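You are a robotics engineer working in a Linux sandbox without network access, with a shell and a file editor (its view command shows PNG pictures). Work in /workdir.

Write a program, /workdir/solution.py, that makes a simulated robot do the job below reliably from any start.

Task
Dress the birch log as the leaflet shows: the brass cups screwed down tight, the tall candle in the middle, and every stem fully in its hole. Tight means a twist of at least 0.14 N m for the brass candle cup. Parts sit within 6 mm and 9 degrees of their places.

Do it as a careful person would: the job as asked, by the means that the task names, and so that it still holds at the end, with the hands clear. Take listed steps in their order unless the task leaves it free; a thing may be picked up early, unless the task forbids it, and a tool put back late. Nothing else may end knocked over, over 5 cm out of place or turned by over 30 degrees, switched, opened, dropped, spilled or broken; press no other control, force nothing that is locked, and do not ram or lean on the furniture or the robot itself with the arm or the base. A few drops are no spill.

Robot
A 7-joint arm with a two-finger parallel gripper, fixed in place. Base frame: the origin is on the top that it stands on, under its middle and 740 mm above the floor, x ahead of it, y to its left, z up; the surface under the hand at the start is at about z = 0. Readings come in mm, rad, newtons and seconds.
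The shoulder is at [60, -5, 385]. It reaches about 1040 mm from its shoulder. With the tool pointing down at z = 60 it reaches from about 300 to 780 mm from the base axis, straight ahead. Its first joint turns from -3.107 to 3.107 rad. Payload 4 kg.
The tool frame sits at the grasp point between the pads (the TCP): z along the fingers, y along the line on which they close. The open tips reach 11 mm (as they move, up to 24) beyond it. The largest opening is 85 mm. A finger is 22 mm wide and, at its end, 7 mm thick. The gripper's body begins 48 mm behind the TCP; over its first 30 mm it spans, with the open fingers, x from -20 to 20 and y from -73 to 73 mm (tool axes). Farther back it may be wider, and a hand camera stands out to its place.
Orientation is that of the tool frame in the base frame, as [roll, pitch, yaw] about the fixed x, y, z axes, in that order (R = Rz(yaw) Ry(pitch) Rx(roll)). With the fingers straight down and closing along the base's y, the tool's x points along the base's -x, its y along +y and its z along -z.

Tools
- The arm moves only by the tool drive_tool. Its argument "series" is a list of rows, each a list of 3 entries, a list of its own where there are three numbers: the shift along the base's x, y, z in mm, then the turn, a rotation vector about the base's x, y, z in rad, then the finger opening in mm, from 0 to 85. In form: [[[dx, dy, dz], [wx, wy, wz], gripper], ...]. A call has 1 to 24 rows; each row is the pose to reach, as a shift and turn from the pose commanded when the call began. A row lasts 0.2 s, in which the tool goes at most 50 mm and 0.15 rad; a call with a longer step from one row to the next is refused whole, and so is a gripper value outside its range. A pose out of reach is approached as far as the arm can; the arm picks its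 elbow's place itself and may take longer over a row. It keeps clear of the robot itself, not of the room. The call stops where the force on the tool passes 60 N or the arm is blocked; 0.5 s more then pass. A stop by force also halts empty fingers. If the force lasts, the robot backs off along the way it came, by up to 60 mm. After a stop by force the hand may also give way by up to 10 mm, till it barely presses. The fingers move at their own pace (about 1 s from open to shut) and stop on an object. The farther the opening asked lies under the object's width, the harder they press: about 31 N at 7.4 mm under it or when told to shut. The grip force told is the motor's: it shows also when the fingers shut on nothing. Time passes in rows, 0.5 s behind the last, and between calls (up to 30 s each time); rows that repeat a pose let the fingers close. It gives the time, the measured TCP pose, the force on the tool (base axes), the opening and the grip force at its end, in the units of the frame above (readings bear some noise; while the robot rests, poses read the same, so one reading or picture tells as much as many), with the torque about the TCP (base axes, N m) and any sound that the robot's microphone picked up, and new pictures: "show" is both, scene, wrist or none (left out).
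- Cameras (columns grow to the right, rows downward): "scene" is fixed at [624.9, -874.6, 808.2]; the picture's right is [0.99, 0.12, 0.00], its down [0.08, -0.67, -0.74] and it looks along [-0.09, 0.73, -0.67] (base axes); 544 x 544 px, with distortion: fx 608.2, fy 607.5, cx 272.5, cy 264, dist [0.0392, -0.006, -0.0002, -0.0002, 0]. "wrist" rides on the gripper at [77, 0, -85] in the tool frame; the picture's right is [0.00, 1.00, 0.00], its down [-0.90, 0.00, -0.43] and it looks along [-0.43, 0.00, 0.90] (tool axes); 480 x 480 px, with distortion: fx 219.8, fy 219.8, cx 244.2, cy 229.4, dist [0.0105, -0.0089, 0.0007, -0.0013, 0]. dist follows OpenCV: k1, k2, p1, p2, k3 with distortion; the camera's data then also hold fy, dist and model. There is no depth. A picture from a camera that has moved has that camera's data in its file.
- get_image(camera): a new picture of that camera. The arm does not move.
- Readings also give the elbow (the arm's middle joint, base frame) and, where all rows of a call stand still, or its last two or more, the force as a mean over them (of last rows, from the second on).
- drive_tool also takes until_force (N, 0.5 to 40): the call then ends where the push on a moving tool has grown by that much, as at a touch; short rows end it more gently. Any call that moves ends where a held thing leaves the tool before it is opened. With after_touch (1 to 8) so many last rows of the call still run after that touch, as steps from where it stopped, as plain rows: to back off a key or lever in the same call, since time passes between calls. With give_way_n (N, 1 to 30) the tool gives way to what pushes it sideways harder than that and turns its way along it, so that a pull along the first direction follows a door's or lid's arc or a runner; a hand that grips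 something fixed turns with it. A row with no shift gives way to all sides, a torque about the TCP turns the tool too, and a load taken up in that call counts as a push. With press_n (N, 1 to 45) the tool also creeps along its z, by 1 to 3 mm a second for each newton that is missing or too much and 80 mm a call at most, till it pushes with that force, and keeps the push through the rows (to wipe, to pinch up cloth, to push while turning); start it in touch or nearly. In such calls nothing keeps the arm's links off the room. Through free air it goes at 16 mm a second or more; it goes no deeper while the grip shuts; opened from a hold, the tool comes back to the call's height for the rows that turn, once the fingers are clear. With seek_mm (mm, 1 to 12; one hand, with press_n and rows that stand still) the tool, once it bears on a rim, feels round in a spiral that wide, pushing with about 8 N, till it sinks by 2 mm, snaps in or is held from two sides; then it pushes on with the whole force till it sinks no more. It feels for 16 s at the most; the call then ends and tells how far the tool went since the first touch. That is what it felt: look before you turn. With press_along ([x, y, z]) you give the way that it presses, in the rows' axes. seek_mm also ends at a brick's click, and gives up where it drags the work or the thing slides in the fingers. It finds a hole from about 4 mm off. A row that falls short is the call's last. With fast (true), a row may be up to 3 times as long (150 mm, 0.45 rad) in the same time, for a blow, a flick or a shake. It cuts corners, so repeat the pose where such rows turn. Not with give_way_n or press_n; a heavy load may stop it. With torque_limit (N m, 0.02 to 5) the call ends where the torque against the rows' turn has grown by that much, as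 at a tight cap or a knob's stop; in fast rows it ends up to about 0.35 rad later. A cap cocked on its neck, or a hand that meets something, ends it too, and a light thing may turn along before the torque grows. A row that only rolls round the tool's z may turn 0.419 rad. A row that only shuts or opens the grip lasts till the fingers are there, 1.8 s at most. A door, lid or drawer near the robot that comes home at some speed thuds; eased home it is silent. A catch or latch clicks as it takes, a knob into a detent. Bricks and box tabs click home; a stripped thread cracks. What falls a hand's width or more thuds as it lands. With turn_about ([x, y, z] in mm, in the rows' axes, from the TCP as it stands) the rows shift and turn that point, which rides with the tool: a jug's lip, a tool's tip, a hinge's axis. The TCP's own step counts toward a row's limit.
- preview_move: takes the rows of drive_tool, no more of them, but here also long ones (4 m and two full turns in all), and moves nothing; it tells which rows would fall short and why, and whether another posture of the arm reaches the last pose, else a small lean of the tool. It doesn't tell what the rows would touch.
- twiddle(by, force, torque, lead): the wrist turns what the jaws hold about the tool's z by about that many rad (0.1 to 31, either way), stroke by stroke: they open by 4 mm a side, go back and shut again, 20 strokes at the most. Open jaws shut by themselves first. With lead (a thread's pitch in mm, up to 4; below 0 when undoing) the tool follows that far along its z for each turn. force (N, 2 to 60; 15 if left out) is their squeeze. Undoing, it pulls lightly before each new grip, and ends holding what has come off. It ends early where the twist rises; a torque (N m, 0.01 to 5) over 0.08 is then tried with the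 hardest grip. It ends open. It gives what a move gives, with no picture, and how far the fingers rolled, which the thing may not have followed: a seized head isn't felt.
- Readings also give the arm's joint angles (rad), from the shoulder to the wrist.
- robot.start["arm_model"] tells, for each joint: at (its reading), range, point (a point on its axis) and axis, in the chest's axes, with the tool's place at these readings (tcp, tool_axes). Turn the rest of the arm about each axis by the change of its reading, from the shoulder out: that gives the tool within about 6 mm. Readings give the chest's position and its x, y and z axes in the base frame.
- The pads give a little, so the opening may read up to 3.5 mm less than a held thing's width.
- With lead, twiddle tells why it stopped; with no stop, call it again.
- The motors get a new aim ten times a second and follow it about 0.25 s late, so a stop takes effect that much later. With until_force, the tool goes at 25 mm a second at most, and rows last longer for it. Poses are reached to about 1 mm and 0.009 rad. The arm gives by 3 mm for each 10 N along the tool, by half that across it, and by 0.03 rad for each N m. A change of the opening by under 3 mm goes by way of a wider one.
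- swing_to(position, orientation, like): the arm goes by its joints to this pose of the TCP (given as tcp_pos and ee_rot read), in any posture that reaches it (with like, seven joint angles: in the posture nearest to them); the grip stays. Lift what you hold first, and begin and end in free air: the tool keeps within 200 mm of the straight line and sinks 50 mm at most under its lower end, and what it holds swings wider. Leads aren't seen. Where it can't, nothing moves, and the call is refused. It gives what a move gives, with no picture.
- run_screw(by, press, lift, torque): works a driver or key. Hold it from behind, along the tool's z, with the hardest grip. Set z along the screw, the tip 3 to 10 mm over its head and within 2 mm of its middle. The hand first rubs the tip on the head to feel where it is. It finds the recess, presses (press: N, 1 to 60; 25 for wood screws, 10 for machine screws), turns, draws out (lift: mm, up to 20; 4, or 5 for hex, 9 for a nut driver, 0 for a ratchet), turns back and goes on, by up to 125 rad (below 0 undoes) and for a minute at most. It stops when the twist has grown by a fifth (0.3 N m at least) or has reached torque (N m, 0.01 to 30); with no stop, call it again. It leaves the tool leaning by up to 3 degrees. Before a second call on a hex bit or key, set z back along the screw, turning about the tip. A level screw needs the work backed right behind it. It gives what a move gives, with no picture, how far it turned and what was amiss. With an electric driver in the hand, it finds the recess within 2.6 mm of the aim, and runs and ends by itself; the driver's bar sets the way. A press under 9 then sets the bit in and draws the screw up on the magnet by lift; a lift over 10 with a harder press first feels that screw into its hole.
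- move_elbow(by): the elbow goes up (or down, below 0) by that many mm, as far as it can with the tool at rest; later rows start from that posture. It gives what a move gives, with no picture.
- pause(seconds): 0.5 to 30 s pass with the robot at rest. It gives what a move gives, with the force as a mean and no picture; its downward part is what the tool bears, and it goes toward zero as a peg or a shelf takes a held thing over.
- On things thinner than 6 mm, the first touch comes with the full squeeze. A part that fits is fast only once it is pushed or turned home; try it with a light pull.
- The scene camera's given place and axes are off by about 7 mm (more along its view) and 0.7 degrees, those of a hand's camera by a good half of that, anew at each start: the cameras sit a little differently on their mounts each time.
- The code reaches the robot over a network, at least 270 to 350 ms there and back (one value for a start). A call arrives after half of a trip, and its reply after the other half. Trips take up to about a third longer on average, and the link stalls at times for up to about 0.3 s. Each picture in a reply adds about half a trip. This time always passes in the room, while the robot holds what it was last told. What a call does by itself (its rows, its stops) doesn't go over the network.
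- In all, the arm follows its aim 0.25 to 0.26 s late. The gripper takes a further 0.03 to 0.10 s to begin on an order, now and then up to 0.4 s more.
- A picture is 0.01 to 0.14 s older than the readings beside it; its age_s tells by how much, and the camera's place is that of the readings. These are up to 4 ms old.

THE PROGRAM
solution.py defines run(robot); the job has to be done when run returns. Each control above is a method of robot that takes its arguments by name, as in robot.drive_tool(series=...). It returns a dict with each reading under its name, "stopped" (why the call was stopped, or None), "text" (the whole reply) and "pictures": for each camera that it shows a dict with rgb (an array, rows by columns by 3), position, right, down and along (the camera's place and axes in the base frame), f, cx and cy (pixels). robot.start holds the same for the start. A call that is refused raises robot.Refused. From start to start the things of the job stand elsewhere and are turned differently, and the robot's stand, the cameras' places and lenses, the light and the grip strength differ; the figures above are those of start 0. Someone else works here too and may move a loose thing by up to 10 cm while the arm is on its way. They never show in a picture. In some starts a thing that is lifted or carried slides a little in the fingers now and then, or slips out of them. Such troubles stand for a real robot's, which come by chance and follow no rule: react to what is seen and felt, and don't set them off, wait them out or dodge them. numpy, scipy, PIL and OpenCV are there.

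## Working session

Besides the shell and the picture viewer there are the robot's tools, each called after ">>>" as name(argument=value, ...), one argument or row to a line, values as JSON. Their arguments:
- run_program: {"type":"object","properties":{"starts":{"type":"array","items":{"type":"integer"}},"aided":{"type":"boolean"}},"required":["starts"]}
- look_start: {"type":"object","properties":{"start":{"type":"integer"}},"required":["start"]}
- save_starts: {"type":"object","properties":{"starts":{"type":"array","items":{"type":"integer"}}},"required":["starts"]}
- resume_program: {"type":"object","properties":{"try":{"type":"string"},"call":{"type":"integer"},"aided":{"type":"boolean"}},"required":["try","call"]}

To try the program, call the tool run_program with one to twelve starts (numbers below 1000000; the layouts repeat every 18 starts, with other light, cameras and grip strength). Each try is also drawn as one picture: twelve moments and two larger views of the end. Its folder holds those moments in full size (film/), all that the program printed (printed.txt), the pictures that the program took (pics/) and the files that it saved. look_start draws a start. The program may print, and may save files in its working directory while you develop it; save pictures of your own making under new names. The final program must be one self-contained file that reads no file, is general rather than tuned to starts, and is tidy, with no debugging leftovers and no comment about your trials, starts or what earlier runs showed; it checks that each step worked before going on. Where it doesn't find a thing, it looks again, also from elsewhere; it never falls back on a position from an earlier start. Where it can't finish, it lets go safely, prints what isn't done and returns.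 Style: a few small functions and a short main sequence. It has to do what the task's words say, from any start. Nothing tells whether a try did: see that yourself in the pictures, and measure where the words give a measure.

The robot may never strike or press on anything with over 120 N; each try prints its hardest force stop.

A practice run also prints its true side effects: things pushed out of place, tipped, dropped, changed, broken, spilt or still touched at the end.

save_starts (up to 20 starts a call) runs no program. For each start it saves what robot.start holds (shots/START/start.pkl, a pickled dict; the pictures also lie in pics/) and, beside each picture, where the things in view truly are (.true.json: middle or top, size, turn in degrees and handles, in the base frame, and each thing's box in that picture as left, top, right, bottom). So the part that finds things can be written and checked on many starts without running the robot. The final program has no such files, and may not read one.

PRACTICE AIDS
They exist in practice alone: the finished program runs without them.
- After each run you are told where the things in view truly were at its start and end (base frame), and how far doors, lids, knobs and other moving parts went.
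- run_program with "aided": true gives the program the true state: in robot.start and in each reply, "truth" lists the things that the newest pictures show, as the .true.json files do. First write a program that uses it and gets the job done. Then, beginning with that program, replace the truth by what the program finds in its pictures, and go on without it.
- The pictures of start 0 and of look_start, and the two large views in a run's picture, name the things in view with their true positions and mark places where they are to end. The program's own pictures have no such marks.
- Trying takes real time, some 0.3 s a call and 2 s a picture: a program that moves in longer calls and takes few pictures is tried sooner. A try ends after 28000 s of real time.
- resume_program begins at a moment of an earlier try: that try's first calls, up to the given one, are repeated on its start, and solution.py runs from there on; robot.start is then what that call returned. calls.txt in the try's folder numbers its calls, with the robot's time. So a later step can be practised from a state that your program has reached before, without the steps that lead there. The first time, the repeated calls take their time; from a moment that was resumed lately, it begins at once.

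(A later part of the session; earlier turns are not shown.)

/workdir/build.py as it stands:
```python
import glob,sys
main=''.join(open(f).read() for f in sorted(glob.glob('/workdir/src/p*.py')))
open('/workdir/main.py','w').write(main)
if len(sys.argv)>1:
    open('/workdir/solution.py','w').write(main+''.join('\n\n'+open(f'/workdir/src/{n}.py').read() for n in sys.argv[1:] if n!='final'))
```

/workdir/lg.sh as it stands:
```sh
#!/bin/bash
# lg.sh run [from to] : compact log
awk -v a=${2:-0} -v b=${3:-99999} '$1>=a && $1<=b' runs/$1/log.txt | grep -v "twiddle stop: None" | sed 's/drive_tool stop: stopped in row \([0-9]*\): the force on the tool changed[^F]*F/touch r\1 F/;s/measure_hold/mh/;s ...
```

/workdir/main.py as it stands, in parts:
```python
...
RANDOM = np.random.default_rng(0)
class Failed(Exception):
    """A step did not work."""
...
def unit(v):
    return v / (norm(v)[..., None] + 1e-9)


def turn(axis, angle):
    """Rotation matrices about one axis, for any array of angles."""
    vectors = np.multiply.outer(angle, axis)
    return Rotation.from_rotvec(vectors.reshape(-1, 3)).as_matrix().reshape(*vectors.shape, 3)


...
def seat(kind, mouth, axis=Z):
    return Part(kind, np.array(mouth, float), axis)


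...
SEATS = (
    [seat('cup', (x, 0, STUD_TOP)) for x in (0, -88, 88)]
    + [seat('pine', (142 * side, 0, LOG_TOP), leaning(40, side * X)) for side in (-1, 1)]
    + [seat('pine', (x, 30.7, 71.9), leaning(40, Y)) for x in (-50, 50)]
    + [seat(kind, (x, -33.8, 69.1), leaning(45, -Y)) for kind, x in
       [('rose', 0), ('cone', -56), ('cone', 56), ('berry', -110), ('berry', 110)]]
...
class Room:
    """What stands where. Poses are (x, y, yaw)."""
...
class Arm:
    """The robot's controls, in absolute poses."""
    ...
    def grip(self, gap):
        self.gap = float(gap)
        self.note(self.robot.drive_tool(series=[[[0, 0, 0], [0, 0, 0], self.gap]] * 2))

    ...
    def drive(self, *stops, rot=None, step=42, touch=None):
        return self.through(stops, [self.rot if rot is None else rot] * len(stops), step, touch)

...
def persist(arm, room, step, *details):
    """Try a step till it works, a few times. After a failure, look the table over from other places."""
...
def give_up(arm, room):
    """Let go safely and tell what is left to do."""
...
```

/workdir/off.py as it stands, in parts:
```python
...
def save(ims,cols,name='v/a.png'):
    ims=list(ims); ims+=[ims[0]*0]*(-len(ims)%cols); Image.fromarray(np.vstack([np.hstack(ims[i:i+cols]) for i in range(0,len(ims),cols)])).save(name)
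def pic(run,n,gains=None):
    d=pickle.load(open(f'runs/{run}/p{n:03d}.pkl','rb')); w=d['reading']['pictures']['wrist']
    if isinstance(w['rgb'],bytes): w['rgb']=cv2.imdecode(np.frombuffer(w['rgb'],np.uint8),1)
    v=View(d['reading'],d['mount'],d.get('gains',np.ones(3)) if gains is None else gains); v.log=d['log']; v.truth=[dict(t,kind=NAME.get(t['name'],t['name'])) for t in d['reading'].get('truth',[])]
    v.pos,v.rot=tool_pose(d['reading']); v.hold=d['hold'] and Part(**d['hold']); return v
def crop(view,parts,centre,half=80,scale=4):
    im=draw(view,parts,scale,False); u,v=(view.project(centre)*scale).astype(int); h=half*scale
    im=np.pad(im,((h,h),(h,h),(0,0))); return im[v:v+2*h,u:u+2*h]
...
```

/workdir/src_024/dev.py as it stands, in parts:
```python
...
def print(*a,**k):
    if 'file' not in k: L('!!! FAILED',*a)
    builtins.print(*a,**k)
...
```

```bash
cd /workdir && for d in 019_start18 024_start124; do grep -B3 -A3 "slipped" runs/$d/log.txt | grep -v fit_log | cut -c1-170; echo; done
```

```text
 342 c131 p39 aligned target e[-0.9,-0.7,-0.0] tilt0+0 yaw+0
 352 c134 p39 clasp True asked 23.5 gap 29.4 F 15.7
 352 c135 p39     drive_tool stop: stopped in row 6: the held thing left the tool; the commanded pose is  F [-1.1, -0.3, -0.6] z 75.8 gap 23.3 []
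 354 c138 p39 !!! FAILED the cup slipped out of the fingers
 406 c167 p52 survey sh0.98 ta0.98 sh0.98 be0.92 be0.86 cu1.00 cu0.94 pi0.88 pi0.78 pi0.78 pi0.76 co0.86 co0.81 ro0.76 n=14
 406 c167 p52 choose_grip cup [137.9,479.9,25.0] 6.5 mid[0.0,0.0,14.8] ang0 skew-0 gap53.0 lean0 
--
1507 c605 p173 clasp True asked 42.5 gap 47.0 F 11.1
1509 c607 p173     HEARD thud
1509 c607 p173     drive_tool stop: stopped in row 8: the held thing left the tool; the commanded pose is  F [-0.4, -1.0, 0.2] z 192.2 gap 43.0 []
1511 c610 p173 !!! FAILED the pine slipped out of the fingers
1561 c639 p186 survey ta0.99 sh0.98 sh0.96 be0.92 be0.84 pi0.90 pi0.75 pi0.66 co0.84 co0.80 ro0.75 n=11
1561 c639 p186 choose_grip pine [125.6,430.7,23.6] 1.2 mid[0.0,0.0,10.4] ang70 skew-0 gap72.0 lean19 
--
1819 c747 p211 take mid[0.6,0.0,19.5] ang135 skew50
1823 c749 p211     HEARD thud
1823 c749 p211     drive_tool stop: stopped in row 10: the held thing left the tool; the commanded pose is F [0.7, -0.2, -0.1] z 356.3 gap 42.9 []
1826 c752 p211 !!! FAILED the pine slipped out of the fingers
1873 c779 p224 survey sh0.98 sh0.98 ta0.97 be0.92 be0.84 pi0.85 pi0.44 co0.86 co0.83 ro0.75 n=10
1873 c779 p224 choose_grip pine [11.8,473.8,23.6] 4.8 mid[0.0,0.0,10.4] ang60 skew-0 gap72.0 lean27 

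1394 c574 p142 aligned target e[2.2,0.7,-0.1] tilt73-3 yaw+5
1405 c578 p142 clasp True asked 40.0 gap 47.3 F 23.1
1407 c580 p142     drive_tool stop: stopped in row 8: the held thing left the tool; the commanded pose is  F [0.0, -0.9, 0.3] z 230.2 gap 40.4 []
1410 c583 p142 !!! FAILED 1410 s: the rose slipped out of the fingers.
1463 c611 p155 survey sh0.96 ta0.94 sh0.93 be0.86 be0.41 co0.76 co0.51 ro0.80 table [650.0,410.0] [0.96 1.   1.01] n=8
1463 c611 p155 choose_grip rose [-155.1,482.3,21.6] 4.1 mid[0.0,0.0,10.3] ang70 skew-0 gap73.0 lean1 
```

```bash
cd /workdir && cat > src/ex7.py <<'E'
# ---- stress test: drop things on purpose
_drops={'cup':4,'tall candle':1,'short candle':1,'berry':1,'cone':1,'rose':1,'pine':1}
_fetch=fetch
def fetch(arm,room,seat):
    _fetch(arm,room,seat)
    if _drops[seat.kind]>0:
        _drops[seat.kind]-=1
        if seat.kind=='cup':
            a=RANDOM.uniform(0.2,0.6)
            arm.drive(arm.position,rot=turn(np.cross(unit(arm.position*[1,1,0]),Z),a)@arm.rot)
        arm.hold=None; arm.grip(85); arm.robot.pause(seconds=1)
        raise Failed('DROPPED the %s from z %.0f'%(seat.kind,arm.position[2]))
def _run(robot):
    arm, room = Arm(robot), Room()
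    try:
        arm.drive(np.r_[arm.position[:2], max(arm.position[2], 350)])
        persist(arm, room, calibrate)
        for k in (0,1,2,3,7,8,10,12,13):
            persist(arm, room, mount, SEATS[k])
    except Failed:
        give_up(arm, room)
E
python3 build.py dev ex7
```

```text
(no output)
```

>>> run_program(
  starts=[135,116,100,103],
  aided=true,
)

```text
start 135: the program ran to its end; ended at 1677 s after 669 calls; force stops 0; side effects: log cup on the floor; log cup was dropped, not set down; log cup was dropped, not set down; log cup was dropped, not set down; picture: runs/025_start135/film.png
truly, at the start (base frame, mm): birch log middle [425.0, 310.0, 43.0], turned 0.0 degrees; short candle middle [166.0, 285.0, 53.0], turned -24.0 degrees; tall candle middle [115.0, 308.0, 73.0], turned -24.0 degrees; short candle middle [216.0, 263.0, 53.0], turned -24.0 degrees; pine cone middle [356.0, 193.0, 22.0], turned 178.0 degrees; berry sprig middle [755.0, 220.0, 51.0], turned 0.0 degrees; pine cone middle [761.0, 12.0, 22.0], turned -32.0 degrees; white rose middle [503.0, 145.0, 15.0], turned 137.0 degrees; pine sprig middle [719.0, 138.0, 24.0], turned 105.0 degrees; berry sprig middle [586.0, 204.0, 13.0], turned -176.0 degrees; pine sprig middle [584.0, 425.0, 24.0], turned 48.0 degrees; pine sprig middle [882.0, 447.0, 23.0], turned 89.0 degrees; pine sprig middle [751.0, 498.0, 24.0], turned -105.0 degrees; brass candle cup middle [25.0, 292.0, 17.0], turned -124.0 degrees; brass candle cup middle [32.0, 433.0, 17.0], turned 25.0 degrees; brass candle cup middle [159.0, 545.0, 17.0], turned 101.0 degrees
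truly, at the end (base frame, mm): birch log middle [425.0, 310.0, 43.0], turned 0.0 degrees; short candle middle [166.0, 285.0, 53.0], turned -24.0 degrees; tall candle middle [115.0, 308.0, 73.0], turned -24.0 degrees; short candle middle [216.0, 263.0, 53.0], turned -24.0 degrees; pine cone middle [356.0, 193.0, 22.0], turned 178.0 degrees; berry sprig middle [755.0, 220.0, 51.0], turned 0.0 degrees; pine cone middle [761.0, 12.0, 22.0], turned -32.0 degrees; white rose middle [503.0, 145.0, 15.0], turned 137.0 degrees; pine sprig middle [719.0, 138.0, 24.0], turned 105.0 degrees; berry sprig middle [586.0, 204.0, 13.0], turned -176.0 degrees; pine sprig middle [584.0, 425.0, 24.0], turned 48.0 degrees; pine sprig middle [882.0, 447.0, 23.0], turned 89.0 degrees; pine sprig middle [751.0, 498.0, 24.0], turned -105.0 degrees; brass candle cup middle [425.0, 310.0, 93.0], turned -151.0 degrees; brass candle cup middle [572.0, -214.0, -722.0], turned 25.0 degrees
141 s: DROPPED the cup from z 229.
264 s: DROPPED the cup from z 229.
366 s: the cup is not where it was.
549 s: DROPPED the cup from z 230.
736 s: DROPPED the cup from z 228.
1057 s: no loose cup is in sight.
1106 s: there is no good way to grip the cup.
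1176 s: no loose cup is in sight.
1247 s: no loose cup is in sight.
1318 s: there is no good way to grip the cup.
1390 s: there is no good way to grip the cup.
1461 s: no loose cup is in sight.
1532 s: there is no good way to grip the cup.
1604 s: there is no good way to grip the cup.
1676 s: there is no good way to grip the cup.
The job is not finished.
Not done: the cup at -88 mm from the middle of the log.
Not done: the cup at 88 mm from the middle of the log.
Not done: the pine at -142 mm from the middle of the log.
Not done: the pine at 142 mm from the middle of the log.
Not done: the pine at -50 mm from the middle of the log.
Not done: the pine at 50 mm from the middle of the log.
Not done: the rose at 0 mm from the middle of the log.
Not done: the cone at -56 mm from the middle of the log.
Not done: the cone at 56 mm from the middle of the log.
Not done: the berry at -110 mm from the middle of the log.
Not done: the berry at 110 mm from the middle of the log.
Not done: the tall candle at 0 mm from the middle of the log.
Not done: the short candle at -88 mm from the middle of the log.
Not done: the short candle at 88 mm from the middle of the log.

start 116: the program ran to its end; ended at 1293 s after 548 calls; force stops 0; side effects: log cup was dropped, not set down; log cup was dropped, not set down; log cup was dropped, not set down; picture: runs/025_start116/film.png
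truly, at the start (base frame, mm): birch log middle [275.0, 310.0, 43.0], turned 0.0 degrees; short candle middle [-5.0, 397.0, 53.0], turned 5.0 degrees; tall candle middle [-60.0, 393.0, 73.0], turned 5.0 degrees; short candle middle [50.0, 402.0, 53.0], turned 5.0 degrees; pine cone middle [576.0, 52.0, 22.0], turned -81.0 degrees; berry sprig middle [810.0, 245.0, 13.0], turned 100.0 degrees; pine cone middle [491.0, 431.0, 16.0], turned 89.0 degrees; white rose middle [727.0, 517.0, 15.0], turned -60.0 degrees; pine sprig middle [414.0, 137.0, 24.0], turned 152.0 degrees; berry sprig middle [593.0, 459.0, 14.0], turned 120.0 degrees; pine sprig middle [426.0, 421.0, 23.0], turned -66.0 degrees; pine sprig middle [351.0, 425.0, 23.0], turned 157.0 degrees; pine sprig middle [548.0, 178.0, 31.0], turned 26.0 degrees; brass candle cup middle [-132.0, 395.0, 17.0], turned -53.0 degrees; brass candle cup middle [-21.0, 503.0, 17.0], turned -11.0 degrees; brass candle cup middle [289.0, 145.0, 17.0], turned -90.0 degrees
truly, at the end (base frame, mm): birch log middle [275.0, 310.0, 43.0], turned 0.0 degrees; short candle middle [-5.0, 397.0, 53.0], turned 5.0 degrees; tall candle middle [-42.0, 542.0, 65.0], turned -65.0 degrees; short candle middle [50.0, 402.0, 53.0], turned 5.0 degrees; pine cone middle [576.0, 52.0, 22.0], turned -81.0 degrees; berry sprig middle [810.0, 245.0, 13.0], turned 100.0 degrees; pine cone middle [491.0, 431.0, 16.0], turned 89.0 degrees; white rose middle [727.0, 517.0, 15.0], turned -60.0 degrees; pine sprig middle [414.0, 137.0, 24.0], turned 152.0 degrees; berry sprig middle [593.0, 459.0, 14.0], turned 120.0 degrees; pine sprig middle [426.0, 421.0, 23.0], turned -66.0 degrees; pine sprig middle [351.0, 425.0, 23.0], turned 157.0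 degrees; pine sprig middle [548.0, 178.0, 31.0], turned 26.0 degrees; brass candle cup middle [-111.0, 422.0, 19.0], turned 7.0 degrees; brass candle cup middle [-205.0, 485.0, 18.0], turned 139.0 degrees; brass candle cup middle [-255.0, 334.0, 19.0], turned 42.0 degrees
141 s: DROPPED the cup from z 229.
264 s: DROPPED the cup from z 230.
383 s: DROPPED the cup from z 229.
494 s: the fingers are on the flange of the cup, so it is upside down.
652 s: there is no good way to grip the cup.
770 s: the fingers did not get the cup.
906 s: the fingers did not get the cup.
1032 s: the fingers did not get the cup.
1163 s: the fingers did not get the cup.
1291 s: the fingers did not get the cup.
The job is not finished.
Not done: the cup at 0 mm from the middle of the log.
Not done: the cup at -88 mm from the middle of the log.
Not done: the cup at 88 mm from the middle of the log.
Not done: the pine at -142 mm from the middle of the log.
Not done: the pine at 142 mm from the middle of the log.
Not done: the pine at -50 mm from the middle of the log.
Not done: the pine at 50 mm from the middle of the log.
Not done: the rose at 0 mm from the middle of the log.
Not done: the cone at -56 mm from the middle of the log.
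Not done: the cone at 56 mm from the middle of the log.
Not done: the berry at -110 mm from the middle of the log.
Not done: the berry at 110 mm from the middle of the log.
Not done: the tall candle at 0 mm from the middle of the log.
Not done: the short candle at -88 mm from the middle of the log.
Not done: the short candle at 88 mm from the middle of the log.

start 100: the program ran to its end; ended at 3184 s after 1353 calls; force stops 0; side effects: log cup was dropped, not set down; log cup was dropped, not set down; picture: runs/025_start100/film.png
truly, at the start (base frame, mm): birch log middle [442.0, -11.0, 43.0], turned -45.0 degrees; short candle middle [247.0, 171.0, 53.0], turned -60.0 degrees; tall candle middle [220.0, 218.0, 73.0], turned -60.0 degrees; short candle middle [274.0, 123.0, 53.0], turned -60.0 degrees; pine cone middle [410.0, -264.0, 22.0], turned 59.0 degrees; berry sprig middle [247.0, -98.0, 13.0], turned 98.0 degrees; pine cone middle [490.0, -353.0, 22.0], turned 110.0 degrees; white rose middle [586.0, -162.0, 51.0], turned -45.0 degrees; pine sprig middle [713.0, -46.0, 24.0], turned -58.0 degrees; berry sprig middle [768.0, -367.0, 13.0], turned -20.0 degrees; pine sprig middle [626.0, -26.0, 23.0], turned -179.0 degrees; pine sprig middle [751.0, -155.0, 30.0], turned 89.0 degrees; pine sprig middle [549.0, -466.0, 24.0], turned -171.0 degrees; brass candle cup middle [317.0, -165.0, 17.0], turned 35.0 degrees; brass candle cup middle [197.0, 349.0, 17.0], turned -118.0 degrees; brass candle cup middle [317.0, 270.0, 17.0], turned -34.0 degrees
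truly, at the end (base frame, mm): birch log middle [442.0, -12.0, 43.0], turned -45.0 degrees; short candle middle [166.0, 445.0, 11.0], turned 40.0 degrees; tall candle middle [442.0, -11.0, 155.0], turned -7.0 degrees; short candle middle [380.0, 50.0, 135.0], turned -131.0 degrees; pine cone middle [410.0, -264.0, 22.0], turned 59.0 degrees; berry sprig middle [332.0, 35.0, 80.0], turned -20.0 degrees; pine cone middle [369.0, -5.0, 81.0], turned -112.0 degrees; white rose middle [409.0, -43.0, 79.0], turned -161.0 degrees; pine sprig middle [326.0, 105.0, 101.0], turned -124.0 degrees; berry sprig middle [700.0, -331.0, 13.0], turned 113.0 degrees; pine sprig middle [626.0, -26.0, 23.0], turned -179.0 degrees; pine sprig middle [751.0, -155.0, 30.0], turned 89.0 degrees; pine sprig middle [610.0, -354.0, 31.0], turned 113.0 degrees; brass candle cup middle [380.0, 51.0, 93.0], turned -65.0 degrees; brass candle cup middle [442.0, -12.0, 93.0], turned 39.0 degrees; brass candle cup middle [504.0, -74.0, 93.0], turned 28.0 degrees
131 s: DROPPED the cup from z 230.
253 s: DROPPED the cup from z 230.
450 s: DROPPED the cup from z 229.
578 s: DROPPED the cup from z 231.
757 s: the cup is not where it was.
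1496 s: DROPPED the pine from z 232.
1711 s: DROPPED the rose from z 230.
1992 s: DROPPED the cone from z 230.
2259 s: DROPPED the berry from z 230.
2476 s: DROPPED the tall candle from z 261.
2762 s: DROPPED the short candle from z 230.
3005 s: the short candle does not go into its place.

start 103: the program ran to its end; ended at 1944 s after 786 calls; force stops 0; side effects: log cup was dropped, not set down; log cup was dropped, not set down; picture: runs/025_start103/film.png
truly, at the start (base frame, mm): birch log middle [325.0, 162.0, 43.0], turned -25.0 degrees; short candle middle [145.0, 394.0, 53.0], turned -46.0 degrees; tall candle middle [107.0, 434.0, 73.0], turned -46.0 degrees; short candle middle [184.0, 355.0, 53.0], turned -46.0 degrees; pine cone middle [677.0, -3.0, 22.0], turned 153.0 degrees; berry sprig middle [256.0, -31.0, 14.0], turned 17.0 degrees; pine cone middle [742.0, -55.0, 22.0], turned -82.0 degrees; white rose middle [424.0, -112.0, 51.0], turned -33.0 degrees; pine sprig middle [211.0, -133.0, 24.0], turned 9.0 degrees; berry sprig middle [334.0, -256.0, 14.0], turned -34.0 degrees; pine sprig middle [435.0, -304.0, 24.0], turned -170.0 degrees; pine sprig middle [606.0, 30.0, 29.0], turned 133.0 degrees; pine sprig middle [620.0, -138.0, 55.0], turned 176.0 degrees; brass candle cup middle [185.0, 72.0, 17.0], turned 39.0 degrees; brass candle cup middle [199.0, 472.0, 17.0], turned 137.0 degrees; brass candle cup middle [83.0, 329.0, 17.0], turned -141.0 degrees
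truly, at the end (base frame, mm): birch log middle [325.0, 162.0, 43.0], turned -25.0 degrees; short candle middle [145.0, 394.0, 53.0], turned -46.0 degrees; short candle middle [184.0, 355.0, 53.0], turned -46.0 degrees; pine cone middle [677.0, -3.0, 22.0], turned 153.0 degrees; berry sprig middle [256.0, -31.0, 14.0], turned 17.0 degrees; pine cone middle [742.0, -55.0, 22.0], turned -82.0 degrees; white rose middle [424.0, -112.0, 51.0], turned -33.0 degrees; pine sprig middle [211.0, -133.0, 24.0], turned 9.0 degrees; berry sprig middle [334.0, -256.0, 14.0], turned -34.0 degrees; pine sprig middle [435.0, -304.0, 24.0], turned -170.0 degrees; pine sprig middle [606.0, 30.0, 29.0], turned 133.0 degrees; pine sprig middle [620.0, -138.0, 55.0], turned 176.0 degrees; brass candle cup middle [325.0, 162.0, 93.0], turned -59.0 degrees; brass candle cup middle [285.0, 674.0, 18.0], turned -42.0 degrees; brass candle cup middle [245.0, 199.0, 93.0], turned 132.0 degrees
141 s: DROPPED the cup from z 229.
260 s: DROPPED the cup from z 229.
387 s: DROPPED the cup from z 228.
511 s: DROPPED the cup from z 229.
818 s: there is no good way to grip the cup.
862 s: there is no good way to grip the cup.
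1114 s: the fingers did not get the cup.
1364 s: there is no good way to grip the cup.
1408 s: there is no good way to grip the cup.
1475 s: there is no good way to grip the cup.
1542 s: there is no good way to grip the cup.
1609 s: there is no good way to grip the cup.
1675 s: there is no good way to grip the cup.
1742 s: there is no good way to grip the cup.
1809 s: there is no good way to grip the cup.
1876 s: there is no good way to grip the cup.
1944 s: there is no good way to grip the cup.
The job is not finished.
Not done: the cup at 88 mm from the middle of the log.
Not done: the pine at -142 mm from the middle of the log.
Not done: the pine at 142 mm from the middle of the log.
Not done: the pine at -50 mm from the middle of the log.
Not done: the pine at 50 mm from the middle of the log.
Not done: the rose at 0 mm from the middle of the log.
Not done: the cone at -56 mm from the middle of the log.
Not done: the cone at 56 mm from the middle of the log.
Not done: the berry at -110 mm from the middle of the log.
Not done: the berry at 110 mm from the middle of the log.
Not done: the tall candle at 0 mm from the middle of the log.
Not done: the short candle at -88 mm from the middle of the log.
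Not done: the short candle at 88 mm from the middle of the log.
```

```bash
cd /workdir; ./lg.sh 025_start116 380 1300 | grep -v "fit_log\|elbow\|Not done" | cut -c1-130 | head -70
```

```text
 381 p59 HEARD thud
 383 p59 !!! FAILED 383 s: DROPPED the cup from z 229.
 426 p72 survey sh0.94 sh0.93 ta0.93 be0.75 be0.69 cu0.84 cu0.79 cu0.58 pi0.82 pi0.77 pi0.70 pi0.67 co0.78 co0.70 ro0.81
 426 p72 cg cup [332.1,-15.4,25.0] 4.4 [0.0,0.0,14.8] ang0 sk-0 gap62.0 lean0 
 468 p75 lc 0.54 e[1.2,-0.6,-1.0] tilt102-102 yaw+109
 468 p75 cg cup [329.2,-16.6,25.0] 4.3 [0.0,0.0,14.8] ang0 sk-0 gap62.0 lean0 
 480 p78 at e[1.7,0.0,-1.0] tilt102-102 yaw+104
 489 p78 clasp True asked 23.5 gap 42.5 F 23.7
 494 p78 !!! FAILED 494 s: the fingers are on the flange of the cup, so it is upside down.
 507 p78 touch r9 F [0.1, 0.0, 0.5] z 33.9 gap 42.5
 513 p78 set_down [-235.4,344.3,15.5]
 562 p91 survey sh0.94 ta0.93 sh0.92 be0.77 be0.68 cu0.92 cu0.89 cu0.77 pi0.82 pi0.79 pi0.79 pi0.72 co0.83 co0.80 ro0.78
 562 p91 cg cup [-107.6,428.0,23.5] -18.0 [-11.3,0.0,13.3] ang60 sk-0 gap62.0 lean17 MOVE
 611 p94 lc 0.95 e[1.1,0.0,-0.0] tilt0+0 yaw+0
 623 p97 at e[1.4,0.7,0.0] tilt0+0 yaw+0
 633 p97 clasp True asked 15.5 gap 21.0 F 15.0
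 637 p97 take [-0.4,0.0,13.5] ang15 sk-0
 645 p97 touch r10 F [0.1, 0.1, 0.6] z 112.8 gap 21.0
 652 p97 set_down [-40.3,540.4,99.9]
 652 p97 !!! FAILED 652 s: there is no good way to grip the cup.
 699 p110 survey ta0.96 sh0.94 sh0.93 be0.78 be0.68 cu0.94 cu0.88 cu0.77 pi0.82 pi0.77 pi0.75 pi0.73 co0.86 co0.73 ro0.8
 699 p110 cg cup [-107.1,428.0,23.5] -2.0 [-6.5,0.0,6.5] ang30 sk-0 gap62.0 lean27 MOVE
 749 p113 lc 0.97 e[0.9,0.1,0.3] tilt58-0 yaw+152
 749 p113 cg cup [-107.7,428.4,23.5] -2.0 [-6.5,0.0,6.5] ang30 sk-0 gap62.0 lean27 MOVE
 760 p115 at e[0.5,0.0,0.1] tilt58-0 yaw+153
 762 p115 touch r19 F [1.0, 0.1, 0.4] z 44.9 gap 62.5
 769 p115 !!! FAILED 770 s: the fingers did not get the cup.
 824 p128 survey ta0.81 sh0.94 sh0.91 be0.76 be0.70 cu0.94 cu0.89 cu0.72 pi0.81 pi0.78 pi0.81 pi0.70 co0.84 co0.78 ro0.8
 824 p128 cg cup [-107.4,428.0,23.5] -2.0 [-9.2,0.0,8.6] ang45 sk-0 gap62.0 lean12 MOVE
 881 p131 lc 0.93 e[0.6,-0.7,0.3] tilt58-0 yaw+153
 881 p131 cg cup [-108.1,427.7,23.5] -2.0 [-9.2,0.0,8.6] ang45 sk-0 gap62.0 lean12 MOVE
 895 p134 at e[-0.2,-0.7,0.2] tilt58-0 yaw+155
 897 p134 touch r19 F [1.0, -0.1, 0.4] z 46.7 gap 62.6
 906 p134 !!! FAILED 906 s: the fingers did not get the cup.
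 960 p147 survey ta0.74 sh0.94 sh0.94 be0.74 be0.71 cu0.93 cu0.89 cu0.79 pi0.81 pi0.76 pi0.76 pi0.70 co0.87 co0.74 ro0.8
 960 p147 cg cup [-107.3,428.2,23.5] -2.0 [-9.2,0.0,8.6] ang45 sk-0 gap62.0 lean12 MOVE
1009 p150 lc 0.91 e[1.1,-0.7,0.3] tilt58-0 yaw+152
1009 p150 cg cup [-107.4,427.6,23.5] -2.0 [-9.2,0.0,8.6] ang45 sk-0 gap62.0 lean12 MOVE
1022 p153 at e[0.0,-0.5,-0.6] tilt58-0 yaw+155
1024 p153 touch r19 F [0.2, 0.0, 1.5] z 45.9 gap 62.3
1032 p153 !!! FAILED 1032 s: the fingers did not get the cup.
1085 p166 survey ta0.78 sh0.94 sh0.93 be0.74 be0.66 cu0.93 cu0.91 cu0.71 pi0.78 pi0.74 pi0.77 pi0.65 co0.85 co0.81 ro0.8
1085 p166 cg cup [-107.6,427.9,23.5] -2.0 [-9.2,0.0,8.6] ang45 sk-0 gap62.0 lean12 MOVE
1140 p169 lc 0.91 e[0.6,-0.4,0.3] tilt58-0 yaw+154
1140 p169 cg cup [-108.2,428.0,23.5] -2.0 [-9.2,0.0,8.6] ang45 sk-0 gap62.0 lean12 MOVE
1153 p172 at e[-0.3,-0.4,-0.0] tilt58+0 yaw+157
1155 p172 touch r20 F [0.4, -0.2, 1.2] z 45.9 gap 62.4
1162 p172 !!! FAILED 1163 s: the fingers did not get the cup.
1217 p185 survey ta0.83 sh0.94 sh0.93 be0.74 be0.69 cu0.93 cu0.90 cu0.76 pi0.79 pi0.76 pi0.77 pi0.70 co0.85 co0.75 ro0.8
1217 p185 cg cup [-107.3,428.0,23.5] -2.0 [-9.2,0.0,8.6] ang45 sk-0 gap62.0 lean12 MOVE
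1267 p188 lc 0.94 e[0.7,-0.6,0.3] tilt58-0 yaw+153
1267 p188 cg cup [-108.0,427.8,23.5] -2.0 [-9.2,0.0,8.6] ang45 sk-0 gap62.0 lean12 MOVE
1281 p191 at e[0.2,-0.7,-0.1] tilt58-0 yaw+154
1283 p191 touch r19 F [-0.8, 0.6, -0.7] z 46.9 gap 62.1
1291 p191 !!! FAILED 1291 s: the fingers did not get the cup.
1292 p191 !!! FAILED The job is not finished.
1292 p191 end
```

```bash
cd /workdir && ./lg.sh 025_start103 500 1500 | grep -v "fit_log\|elbow\|Not done\|mh \|twiddle" | cut -c1-130 | head -60; echo; ./lg.sh 025_start135 130 1400 | grep -v "fit_log\|elbow\|Not done\|mh \|twiddle" | cut -c1-130 | head -60
```

```text
 502 p75 clasp True asked 23.5 gap 29.1 F 13.3
 507 p75 take [-0.1,0.0,14.8] ang-0 sk0
 508 p75 HEARD thud
 511 p75 !!! FAILED 511 s: DROPPED the cup from z 229.
 557 p88 survey ta0.95 sh0.93 sh0.92 be0.84 be0.80 cu0.77 cu0.59 cu0.61 pi0.87 pi0.76 pi0.74 pi0.76 co0.65 co0.60 ro0.56
 557 p88 cg cup [185.2,71.8,25.0] -2.2 [-6.5,0.0,8.5] ang30 sk-0 gap62.0 lean30 MOVE
 601 p91 lc 0.89 e[0.1,-0.4,-0.0] tilt0+0 yaw+0
 601 p91 cg cup [185.1,71.6,25.0] -2.2 [-6.5,0.0,8.5] ang30 sk-0 gap62.0 lean30 MOVE
 614 p94 at e[0.0,-0.8,0.0] tilt0+0 yaw+0
 625 p94 clasp True asked 23.5 gap 37.0 F 22.8
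 629 p94 take [-6.1,0.0,8.3] ang30 sk0
 640 p94 touch r9 F [0.0, -0.2, -0.1] z 29.4 gap 37.0
 647 p94 set_down [-40.2,499.7,25.3]
 647 p94 cg cup [-40.2,499.7,25.3] 7.0 [0.0,0.0,14.8] ang0 sk-0 gap62.0 lean0 
 663 p97 lc 0.99 e[-0.5,-0.4,0.0] tilt0+0 yaw+0
 663 p97 cg cup [-40.5,499.6,25.0] 7.0 [0.0,0.0,14.8] ang0 sk-0 gap62.0 lean0 
 675 p100 at e[-0.4,-0.2,-0.0] tilt0+0 yaw+0
 687 p100 clasp True asked 20.0 gap 29.1 F 21.7
 692 p100 take [0.4,-0.0,15.0] ang-0 sk0
 702 p102 bring_to score 6.3 gap 41 lean 0 yz -0.00
 705 p102 touch r15 F [-0.4, 1.1, 0.8] z 119.3 gap 29.1
 709 p102 advance depth 5.4
 818 p105 seated cup seat0 fit out -0.2 like 0.83 T [0.6,0.6,0.0] tilt 0
 818 p105 cg cup [285.7,675.9,25.0] -99.0 [0.0,0.0,14.8] ang0 sk-0 gap0 leanFalse 
 818 p105 !!! FAILED 818 s: there is no good way to grip the cup.
 862 p118 survey ta0.97 sh0.94 sh0.91 be0.86 be0.80 cu0.61 cu0.60 pi0.86 pi0.78 pi0.79 pi0.69 co0.69 co0.62 ro0.55 table
 862 p118 cg cup [5.5,227.2,16.0] -20.0 [-12.6,0.0,23.2] ang105 sk-0 gap47.0 lean38 MOVE
 862 p118 !!! FAILED 862 s: there is no good way to grip the cup.
 932 p131 survey sh0.94 ta0.93 sh0.92 be0.82 be0.79 cu0.66 cu0.60 pi0.85 pi0.78 pi0.75 pi0.74 co0.69 co0.67 ro0.55 table
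 932 p131 cg cup [8.3,234.1,25.0] -2.0 [-3.4,0.0,5.2] ang15 sk-0 gap62.0 lean14 MOVE
 976 p133 lc 0.66 e[0.1,-0.2,-2.0] tilt58-58 yaw-3
 976 p133 cg cup [5.1,236.8,25.0] -2.0 [-3.4,0.0,5.2] ang15 sk-0 gap62.0 lean14 MOVE
 986 p135 at e[-1.9,1.0,-2.0] tilt58-58 yaw+45
 996 p135 clasp True asked 23.5 gap 35.9 F 22.6
1001 p135 take [-3.4,0.0,4.4] ang15 sk-0
1009 p135 touch r8 F [0.7, 0.0, 0.2] z 28.6 gap 35.9
1016 p135 set_down [-39.6,499.4,25.2]
1016 p135 cg cup [-39.6,499.4,25.2] 7.0 [0.0,0.0,14.8] ang0 sk-0 gap62.0 lean0 
1029 p138 lc 0.92 e[-0.7,0.2,0.3] tilt58-0 yaw+89
1029 p138 cg cup [-51.6,493.0,23.5] -2.0 [-9.2,0.0,8.6] ang45 sk-0 gap62.0 lean12 MOVE
1045 p141 at e[-0.6,-0.1,-3.2] tilt58-0 yaw+89
1055 p141 clasp True asked 23.5 gap 37.7 F 22.9
1059 p141 take [-8.4,0.0,8.4] ang45 sk-0
1068 p141 touch r10 F [-0.2, -0.2, 0.0] z 23.9 gap 37.7
1074 p141 set_down [-39.9,499.9,24.0]
1074 p141 cg cup [-39.9,499.9,24.0] 7.0 [0.0,0.0,14.8] ang0 sk-0 gap62.0 lean0 
1087 p144 lc 0.99 e[-0.7,-0.1,-0.0] tilt0+0 yaw+0
1087 p144 cg cup [-37.7,500.9,25.0] 7.0 [0.0,0.0,14.8] ang0 sk-0 gap62.0 lean0 
1098 p147 at e[-0.5,0.3,-0.0] tilt0+0 yaw+0
1110 p147 clasp False asked 20.0 gap 19.7 F 0.1
1114 p147 !!! FAILED 1114 s: the fingers did not get the cup.
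1159 p160 survey ta0.94 sh0.93 sh0.92 be0.87 be0.82 cu0.99 cu0.57 pi0.81 pi0.79 pi0.87 pi0.71 co0.70 co0.69 ro0.66 table
1159 p160 cg cup [3.1,571.2,25.0] 7.4 [0.0,0.0,14.8] ang0 sk-0 gap62.0 lean0 
1208 p163 lc 0.99 e[0.0,-0.1,0.0] tilt0+0 yaw+0
1208 p163 cg cup [3.0,571.9,25.0] 7.4 [0.0,0.0,14.8] ang0 sk-0 gap62.0 lean0 
1219 p166 at e[0.1,0.1,-0.0] tilt0+0 yaw+0
1230 p166 clasp True asked 23.5 gap 28.7 F 13.3
1234 p166 take [-0.3,-0.0,14.7] ang-0 sk0
1247 p168 bring_to score 4.9 gap 41 lean 0 yz 0.00
1250 p168 touch r12 F [-0.2, -0.1, 0.8] z 119.2 gap 28.5

 133 p22 clasp True asked 23.5 gap 28.9 F 21.7
 137 p22 take [0.1,-0.0,14.8] ang-0 sk-0
 139 p22 HEARD thud
 141 p22 !!! FAILED 141 s: DROPPED the cup from z 229.
 187 p35 survey sh0.93 sh0.93 ta0.92 be0.91 be0.91 cu0.95 cu0.93 cu0.88 pi0.86 pi0.72 pi0.71 pi0.60 co0.83 co0.66 ro0.87
 187 p35 cg cup [24.8,292.9,25.0] 4.7 [0.0,0.0,14.8] ang0 sk-0 gap62.0 lean0 
 236 p37 lc 0.98 e[0.4,0.6,0.0] tilt0+0 yaw+0
 236 p37 cg cup [25.4,292.6,25.0] 4.7 [0.0,0.0,14.8] ang0 sk-0 gap62.0 lean0 
 246 p39 at e[0.3,0.7,0.0] tilt0+0 yaw+0
 255 p39 clasp True asked 23.5 gap 29.3 F 28.7
 260 p39 take [-0.6,-0.0,14.5] ang0 sk-0
 261 p39 HEARD thud
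 263 p39 !!! FAILED 264 s: DROPPED the cup from z 229.
 313 p52 survey ta0.93 sh0.92 sh0.91 be0.90 be0.84 cu0.93 cu0.89 pi0.87 pi0.75 pi0.74 pi0.72 co0.79 co0.67 ro0.86 table 
 313 p52 cg cup [159.6,544.8,25.0] 4.6 [0.0,0.0,14.8] ang0 sk-0 gap62.0 lean0 
 356 p54 lc 0.91 e[1.1,0.2,0.0] tilt0+0 yaw+0
 356 p54 cg cup [160.1,545.2,25.0] 4.3 [0.0,0.0,14.8] ang0 sk-0 gap62.0 lean0 
 366 p56 !!! FAILED 366 s: the cup is not where it was.
 415 p69 survey ta0.94 sh0.91 sh0.92 be0.91 be0.74 cu0.94 cu0.90 pi0.87 pi0.74 pi0.73 pi0.72 co0.80 co0.66 ro0.85 table 
 415 p69 cg cup [121.9,622.0,25.0] -2.0 [-3.4,0.0,5.2] ang15 sk-0 gap62.0 lean15 MOVE
 460 p71 lc 0.96 e[0.2,0.3,-0.0] tilt0+0 yaw+0
 460 p71 cg cup [122.2,622.3,25.0] -2.0 [-3.4,0.0,5.2] ang15 sk-0 gap62.0 lean15 MOVE
 472 p73 at e[0.2,-0.0,-0.0] tilt0+0 yaw+0
 482 p73 clasp True asked 23.5 gap 37.6 F 38.0
 487 p73 take [-3.9,0.0,5.8] ang15 sk-0
 500 p73 touch r8 F [-0.9, -0.4, 0.0] z 30.6 gap 37.1
 506 p73 set_down [499.8,1.6,26.0]
 506 p73 cg cup [499.8,1.6,26.0] 8.0 [0.0,0.0,14.8] ang0 sk-0 gap62.0 lean0 
 517 p76 lc 0.89 e[0.4,1.1,0.0] tilt0+0 yaw+0
 517 p76 cg cup [500.4,2.1,25.0] 8.0 [0.0,0.0,14.8] ang0 sk-0 gap62.0 lean0 
 529 p79 at e[0.5,0.8,0.0] tilt0+0 yaw+0
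 540 p79 clasp True asked 23.5 gap 28.6 F 22.4
 545 p79 take [-1.3,0.0,14.9] ang-0 sk-0
 546 p79 HEARD thud, thud, thud
 548 p79 !!! FAILED 549 s: DROPPED the cup from z 230.
 590 p92 survey sh0.93 sh0.93 be0.92 ta0.91 be0.87 cu0.90 pi0.86 pi0.79 pi0.74 pi0.64 co0.81 co0.65 ro0.85 table [645.0,
 590 p92 cg cup [34.0,495.0,16.0] -2.6 [12.6,0.0,14.4] ang-75 sk-0 gap62.0 lean28 MOVE
 634 p94 lc 0.81 e[-1.4,-0.1,-0.4] tilt102+0 yaw-95
 634 p94 cg cup [33.3,493.5,16.0] -2.4 [12.6,0.0,14.4] ang-75 sk-0 gap62.0 lean28 MOVE
 652 p97 at e[-0.1,0.5,-1.4] tilt102+0 yaw-98
 663 p97 clasp True asked 23.5 gap 37.2 F 37.8
 667 p97 take [11.6,0.0,15.7] ang-75 sk0
 684 p97 touch r8 F [0.2, -0.3, -0.3] z 28.0 gap 37.2
 690 p97 set_down [-2.4,501.6,29.2]
 690 p97 cg cup [-2.4,501.6,29.2] 6.2 [0.0,0.0,14.8] ang0 sk-0 gap62.0 lean17 
 704 p100 lc 0.98 e[-0.3,0.1,0.0] tilt0+0 yaw+0
 704 p100 cg cup [5.7,502.1,25.0] 7.3 [0.0,0.0,14.8] ang0 sk-0 gap62.0 lean0 
 717 p103 at e[-0.2,0.5,-0.0] tilt0+0 yaw+0
 728 p103 clasp True asked 23.5 gap 29.2 F 28.8
 733 p103 take [-1.4,0.0,14.2] ang-0 sk-0
 734 p103 HEARD thud
 736 p103 !!! FAILED 736 s: DROPPED the cup from z 228.
 784 p116 survey ta0.93 sh0.92 sh0.92 be0.88 be0.83 cu0.69 pi0.88 pi0.73 pi0.74 pi0.72 co0.79 co0.76 ro0.86 table [645.0
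 784 p116 cg cup [72.2,623.9,23.5] -2.0 [-11.3,0.0,11.3] ang60 sk-0 gap62.0 lean8 MOVE
 835 p118 lc 0.72 e[2.3,-1.1,0.3] tilt58-0 yaw-29
 835 p118 cg cup [72.5,623.9,23.5] -2.0 [-11.3,0.0,11.3] ang60 sk-0 gap62.0 lean8 MOVE
 848 p120 at e[1.3,-0.1,-0.9] tilt58-0 yaw-28
 860 p120 clasp True asked 23.5 gap 37.3 F 37.5
 864 p120 take [-11.0,0.0,10.6] ang60 sk-0
 879 p120 touch r8 F [-1.0, 0.3, 1.0] z 27.4 gap 37.3
```

```bash
cd /workdir && export OMP_NUM_THREADS=1 && cat > t45.py <<'E'
from off import *
import re
ims=[];cases=[]
for run in ('025_start116','025_start103','025_start135','025_start100'):
    prev=0
    L=open(f'runs/{run}/log.txt').read().split('\n'); nroom=0
    for i,l in enumerate(L):
        w=l.split()
        if len(w)>3 and w[3]=='survey': nroom+=1
        if len(w)>4 and w[3]=='choose_grip': kind=w[4]; start=int(w[2][1:])
        if len(w)>4 and w[3]=='look_closely' and kind=='cup' and 'tilt0+' not in l: cases.append((run,nroom,list(range(start+1,int(w[2][1:])+1)),l[-40:]))
pickle.dump(cases,open('v/cupcases.pkl','wb'))
for run,nr,ns,l in cases:
    print(run[-3:],nr,ns,l)
for run,n,c in (('025_start116',73,(330,-16,17)),('025_start116',74,(330,-16,17)),('025_start116',75,(330,-16,17)),('025_start116',78,(330,-16,17)),('025_start103',132,(5,236,17)),('025_start103',133,(5,236,17)),('025_start103',135,(5,236,17)),('025_start116',115,(-110,424,17))):
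    v=pic(run,n); ims.append(crop(v,[],np.array(c,float),45,3))
save(ims,4)
E
python3 t45.py
```

```text
116 4 [73, 74, 75] .54 e[1.2,-0.6,-1.0] tilt102-102 yaw+109
116 6 [111, 112, 113] ely 0.97 e[0.9,0.1,0.3] tilt58-0 yaw+152
116 7 [129, 130, 131] ly 0.93 e[0.6,-0.7,0.3] tilt58-0 yaw+153
116 8 [148, 149, 150] ly 0.91 e[1.1,-0.7,0.3] tilt58-0 yaw+152
116 9 [167, 168, 169] ly 0.91 e[0.6,-0.4,0.3] tilt58-0 yaw+154
116 10 [186, 187, 188] ly 0.94 e[0.7,-0.6,0.3] tilt58-0 yaw+153
103 7 [132, 133] ly 0.66 e[0.1,-0.2,-2.0] tilt58-58 yaw-3
103 7 [136, 137, 138] ely 0.92 e[-0.7,0.2,0.3] tilt58-0 yaw+89
135 5 [93, 94]  0.81 e[-1.4,-0.1,-0.4] tilt102+0 yaw-95
135 6 [117, 118] ely 0.72 e[2.3,-1.1,0.3] tilt58-0 yaw-29
100 3 [55, 56] ely 0.96 e[0.8,0.7,0.3] tilt58+0 yaw-152
100 5 [98, 99, 100]  0.60 e[-0.2,-0.6,-0.3] tilt102+0 yaw-13
100 6 [144, 145] y 0.76 e[2.1,0.2,-0.4] tilt102-0 yaw-168
```

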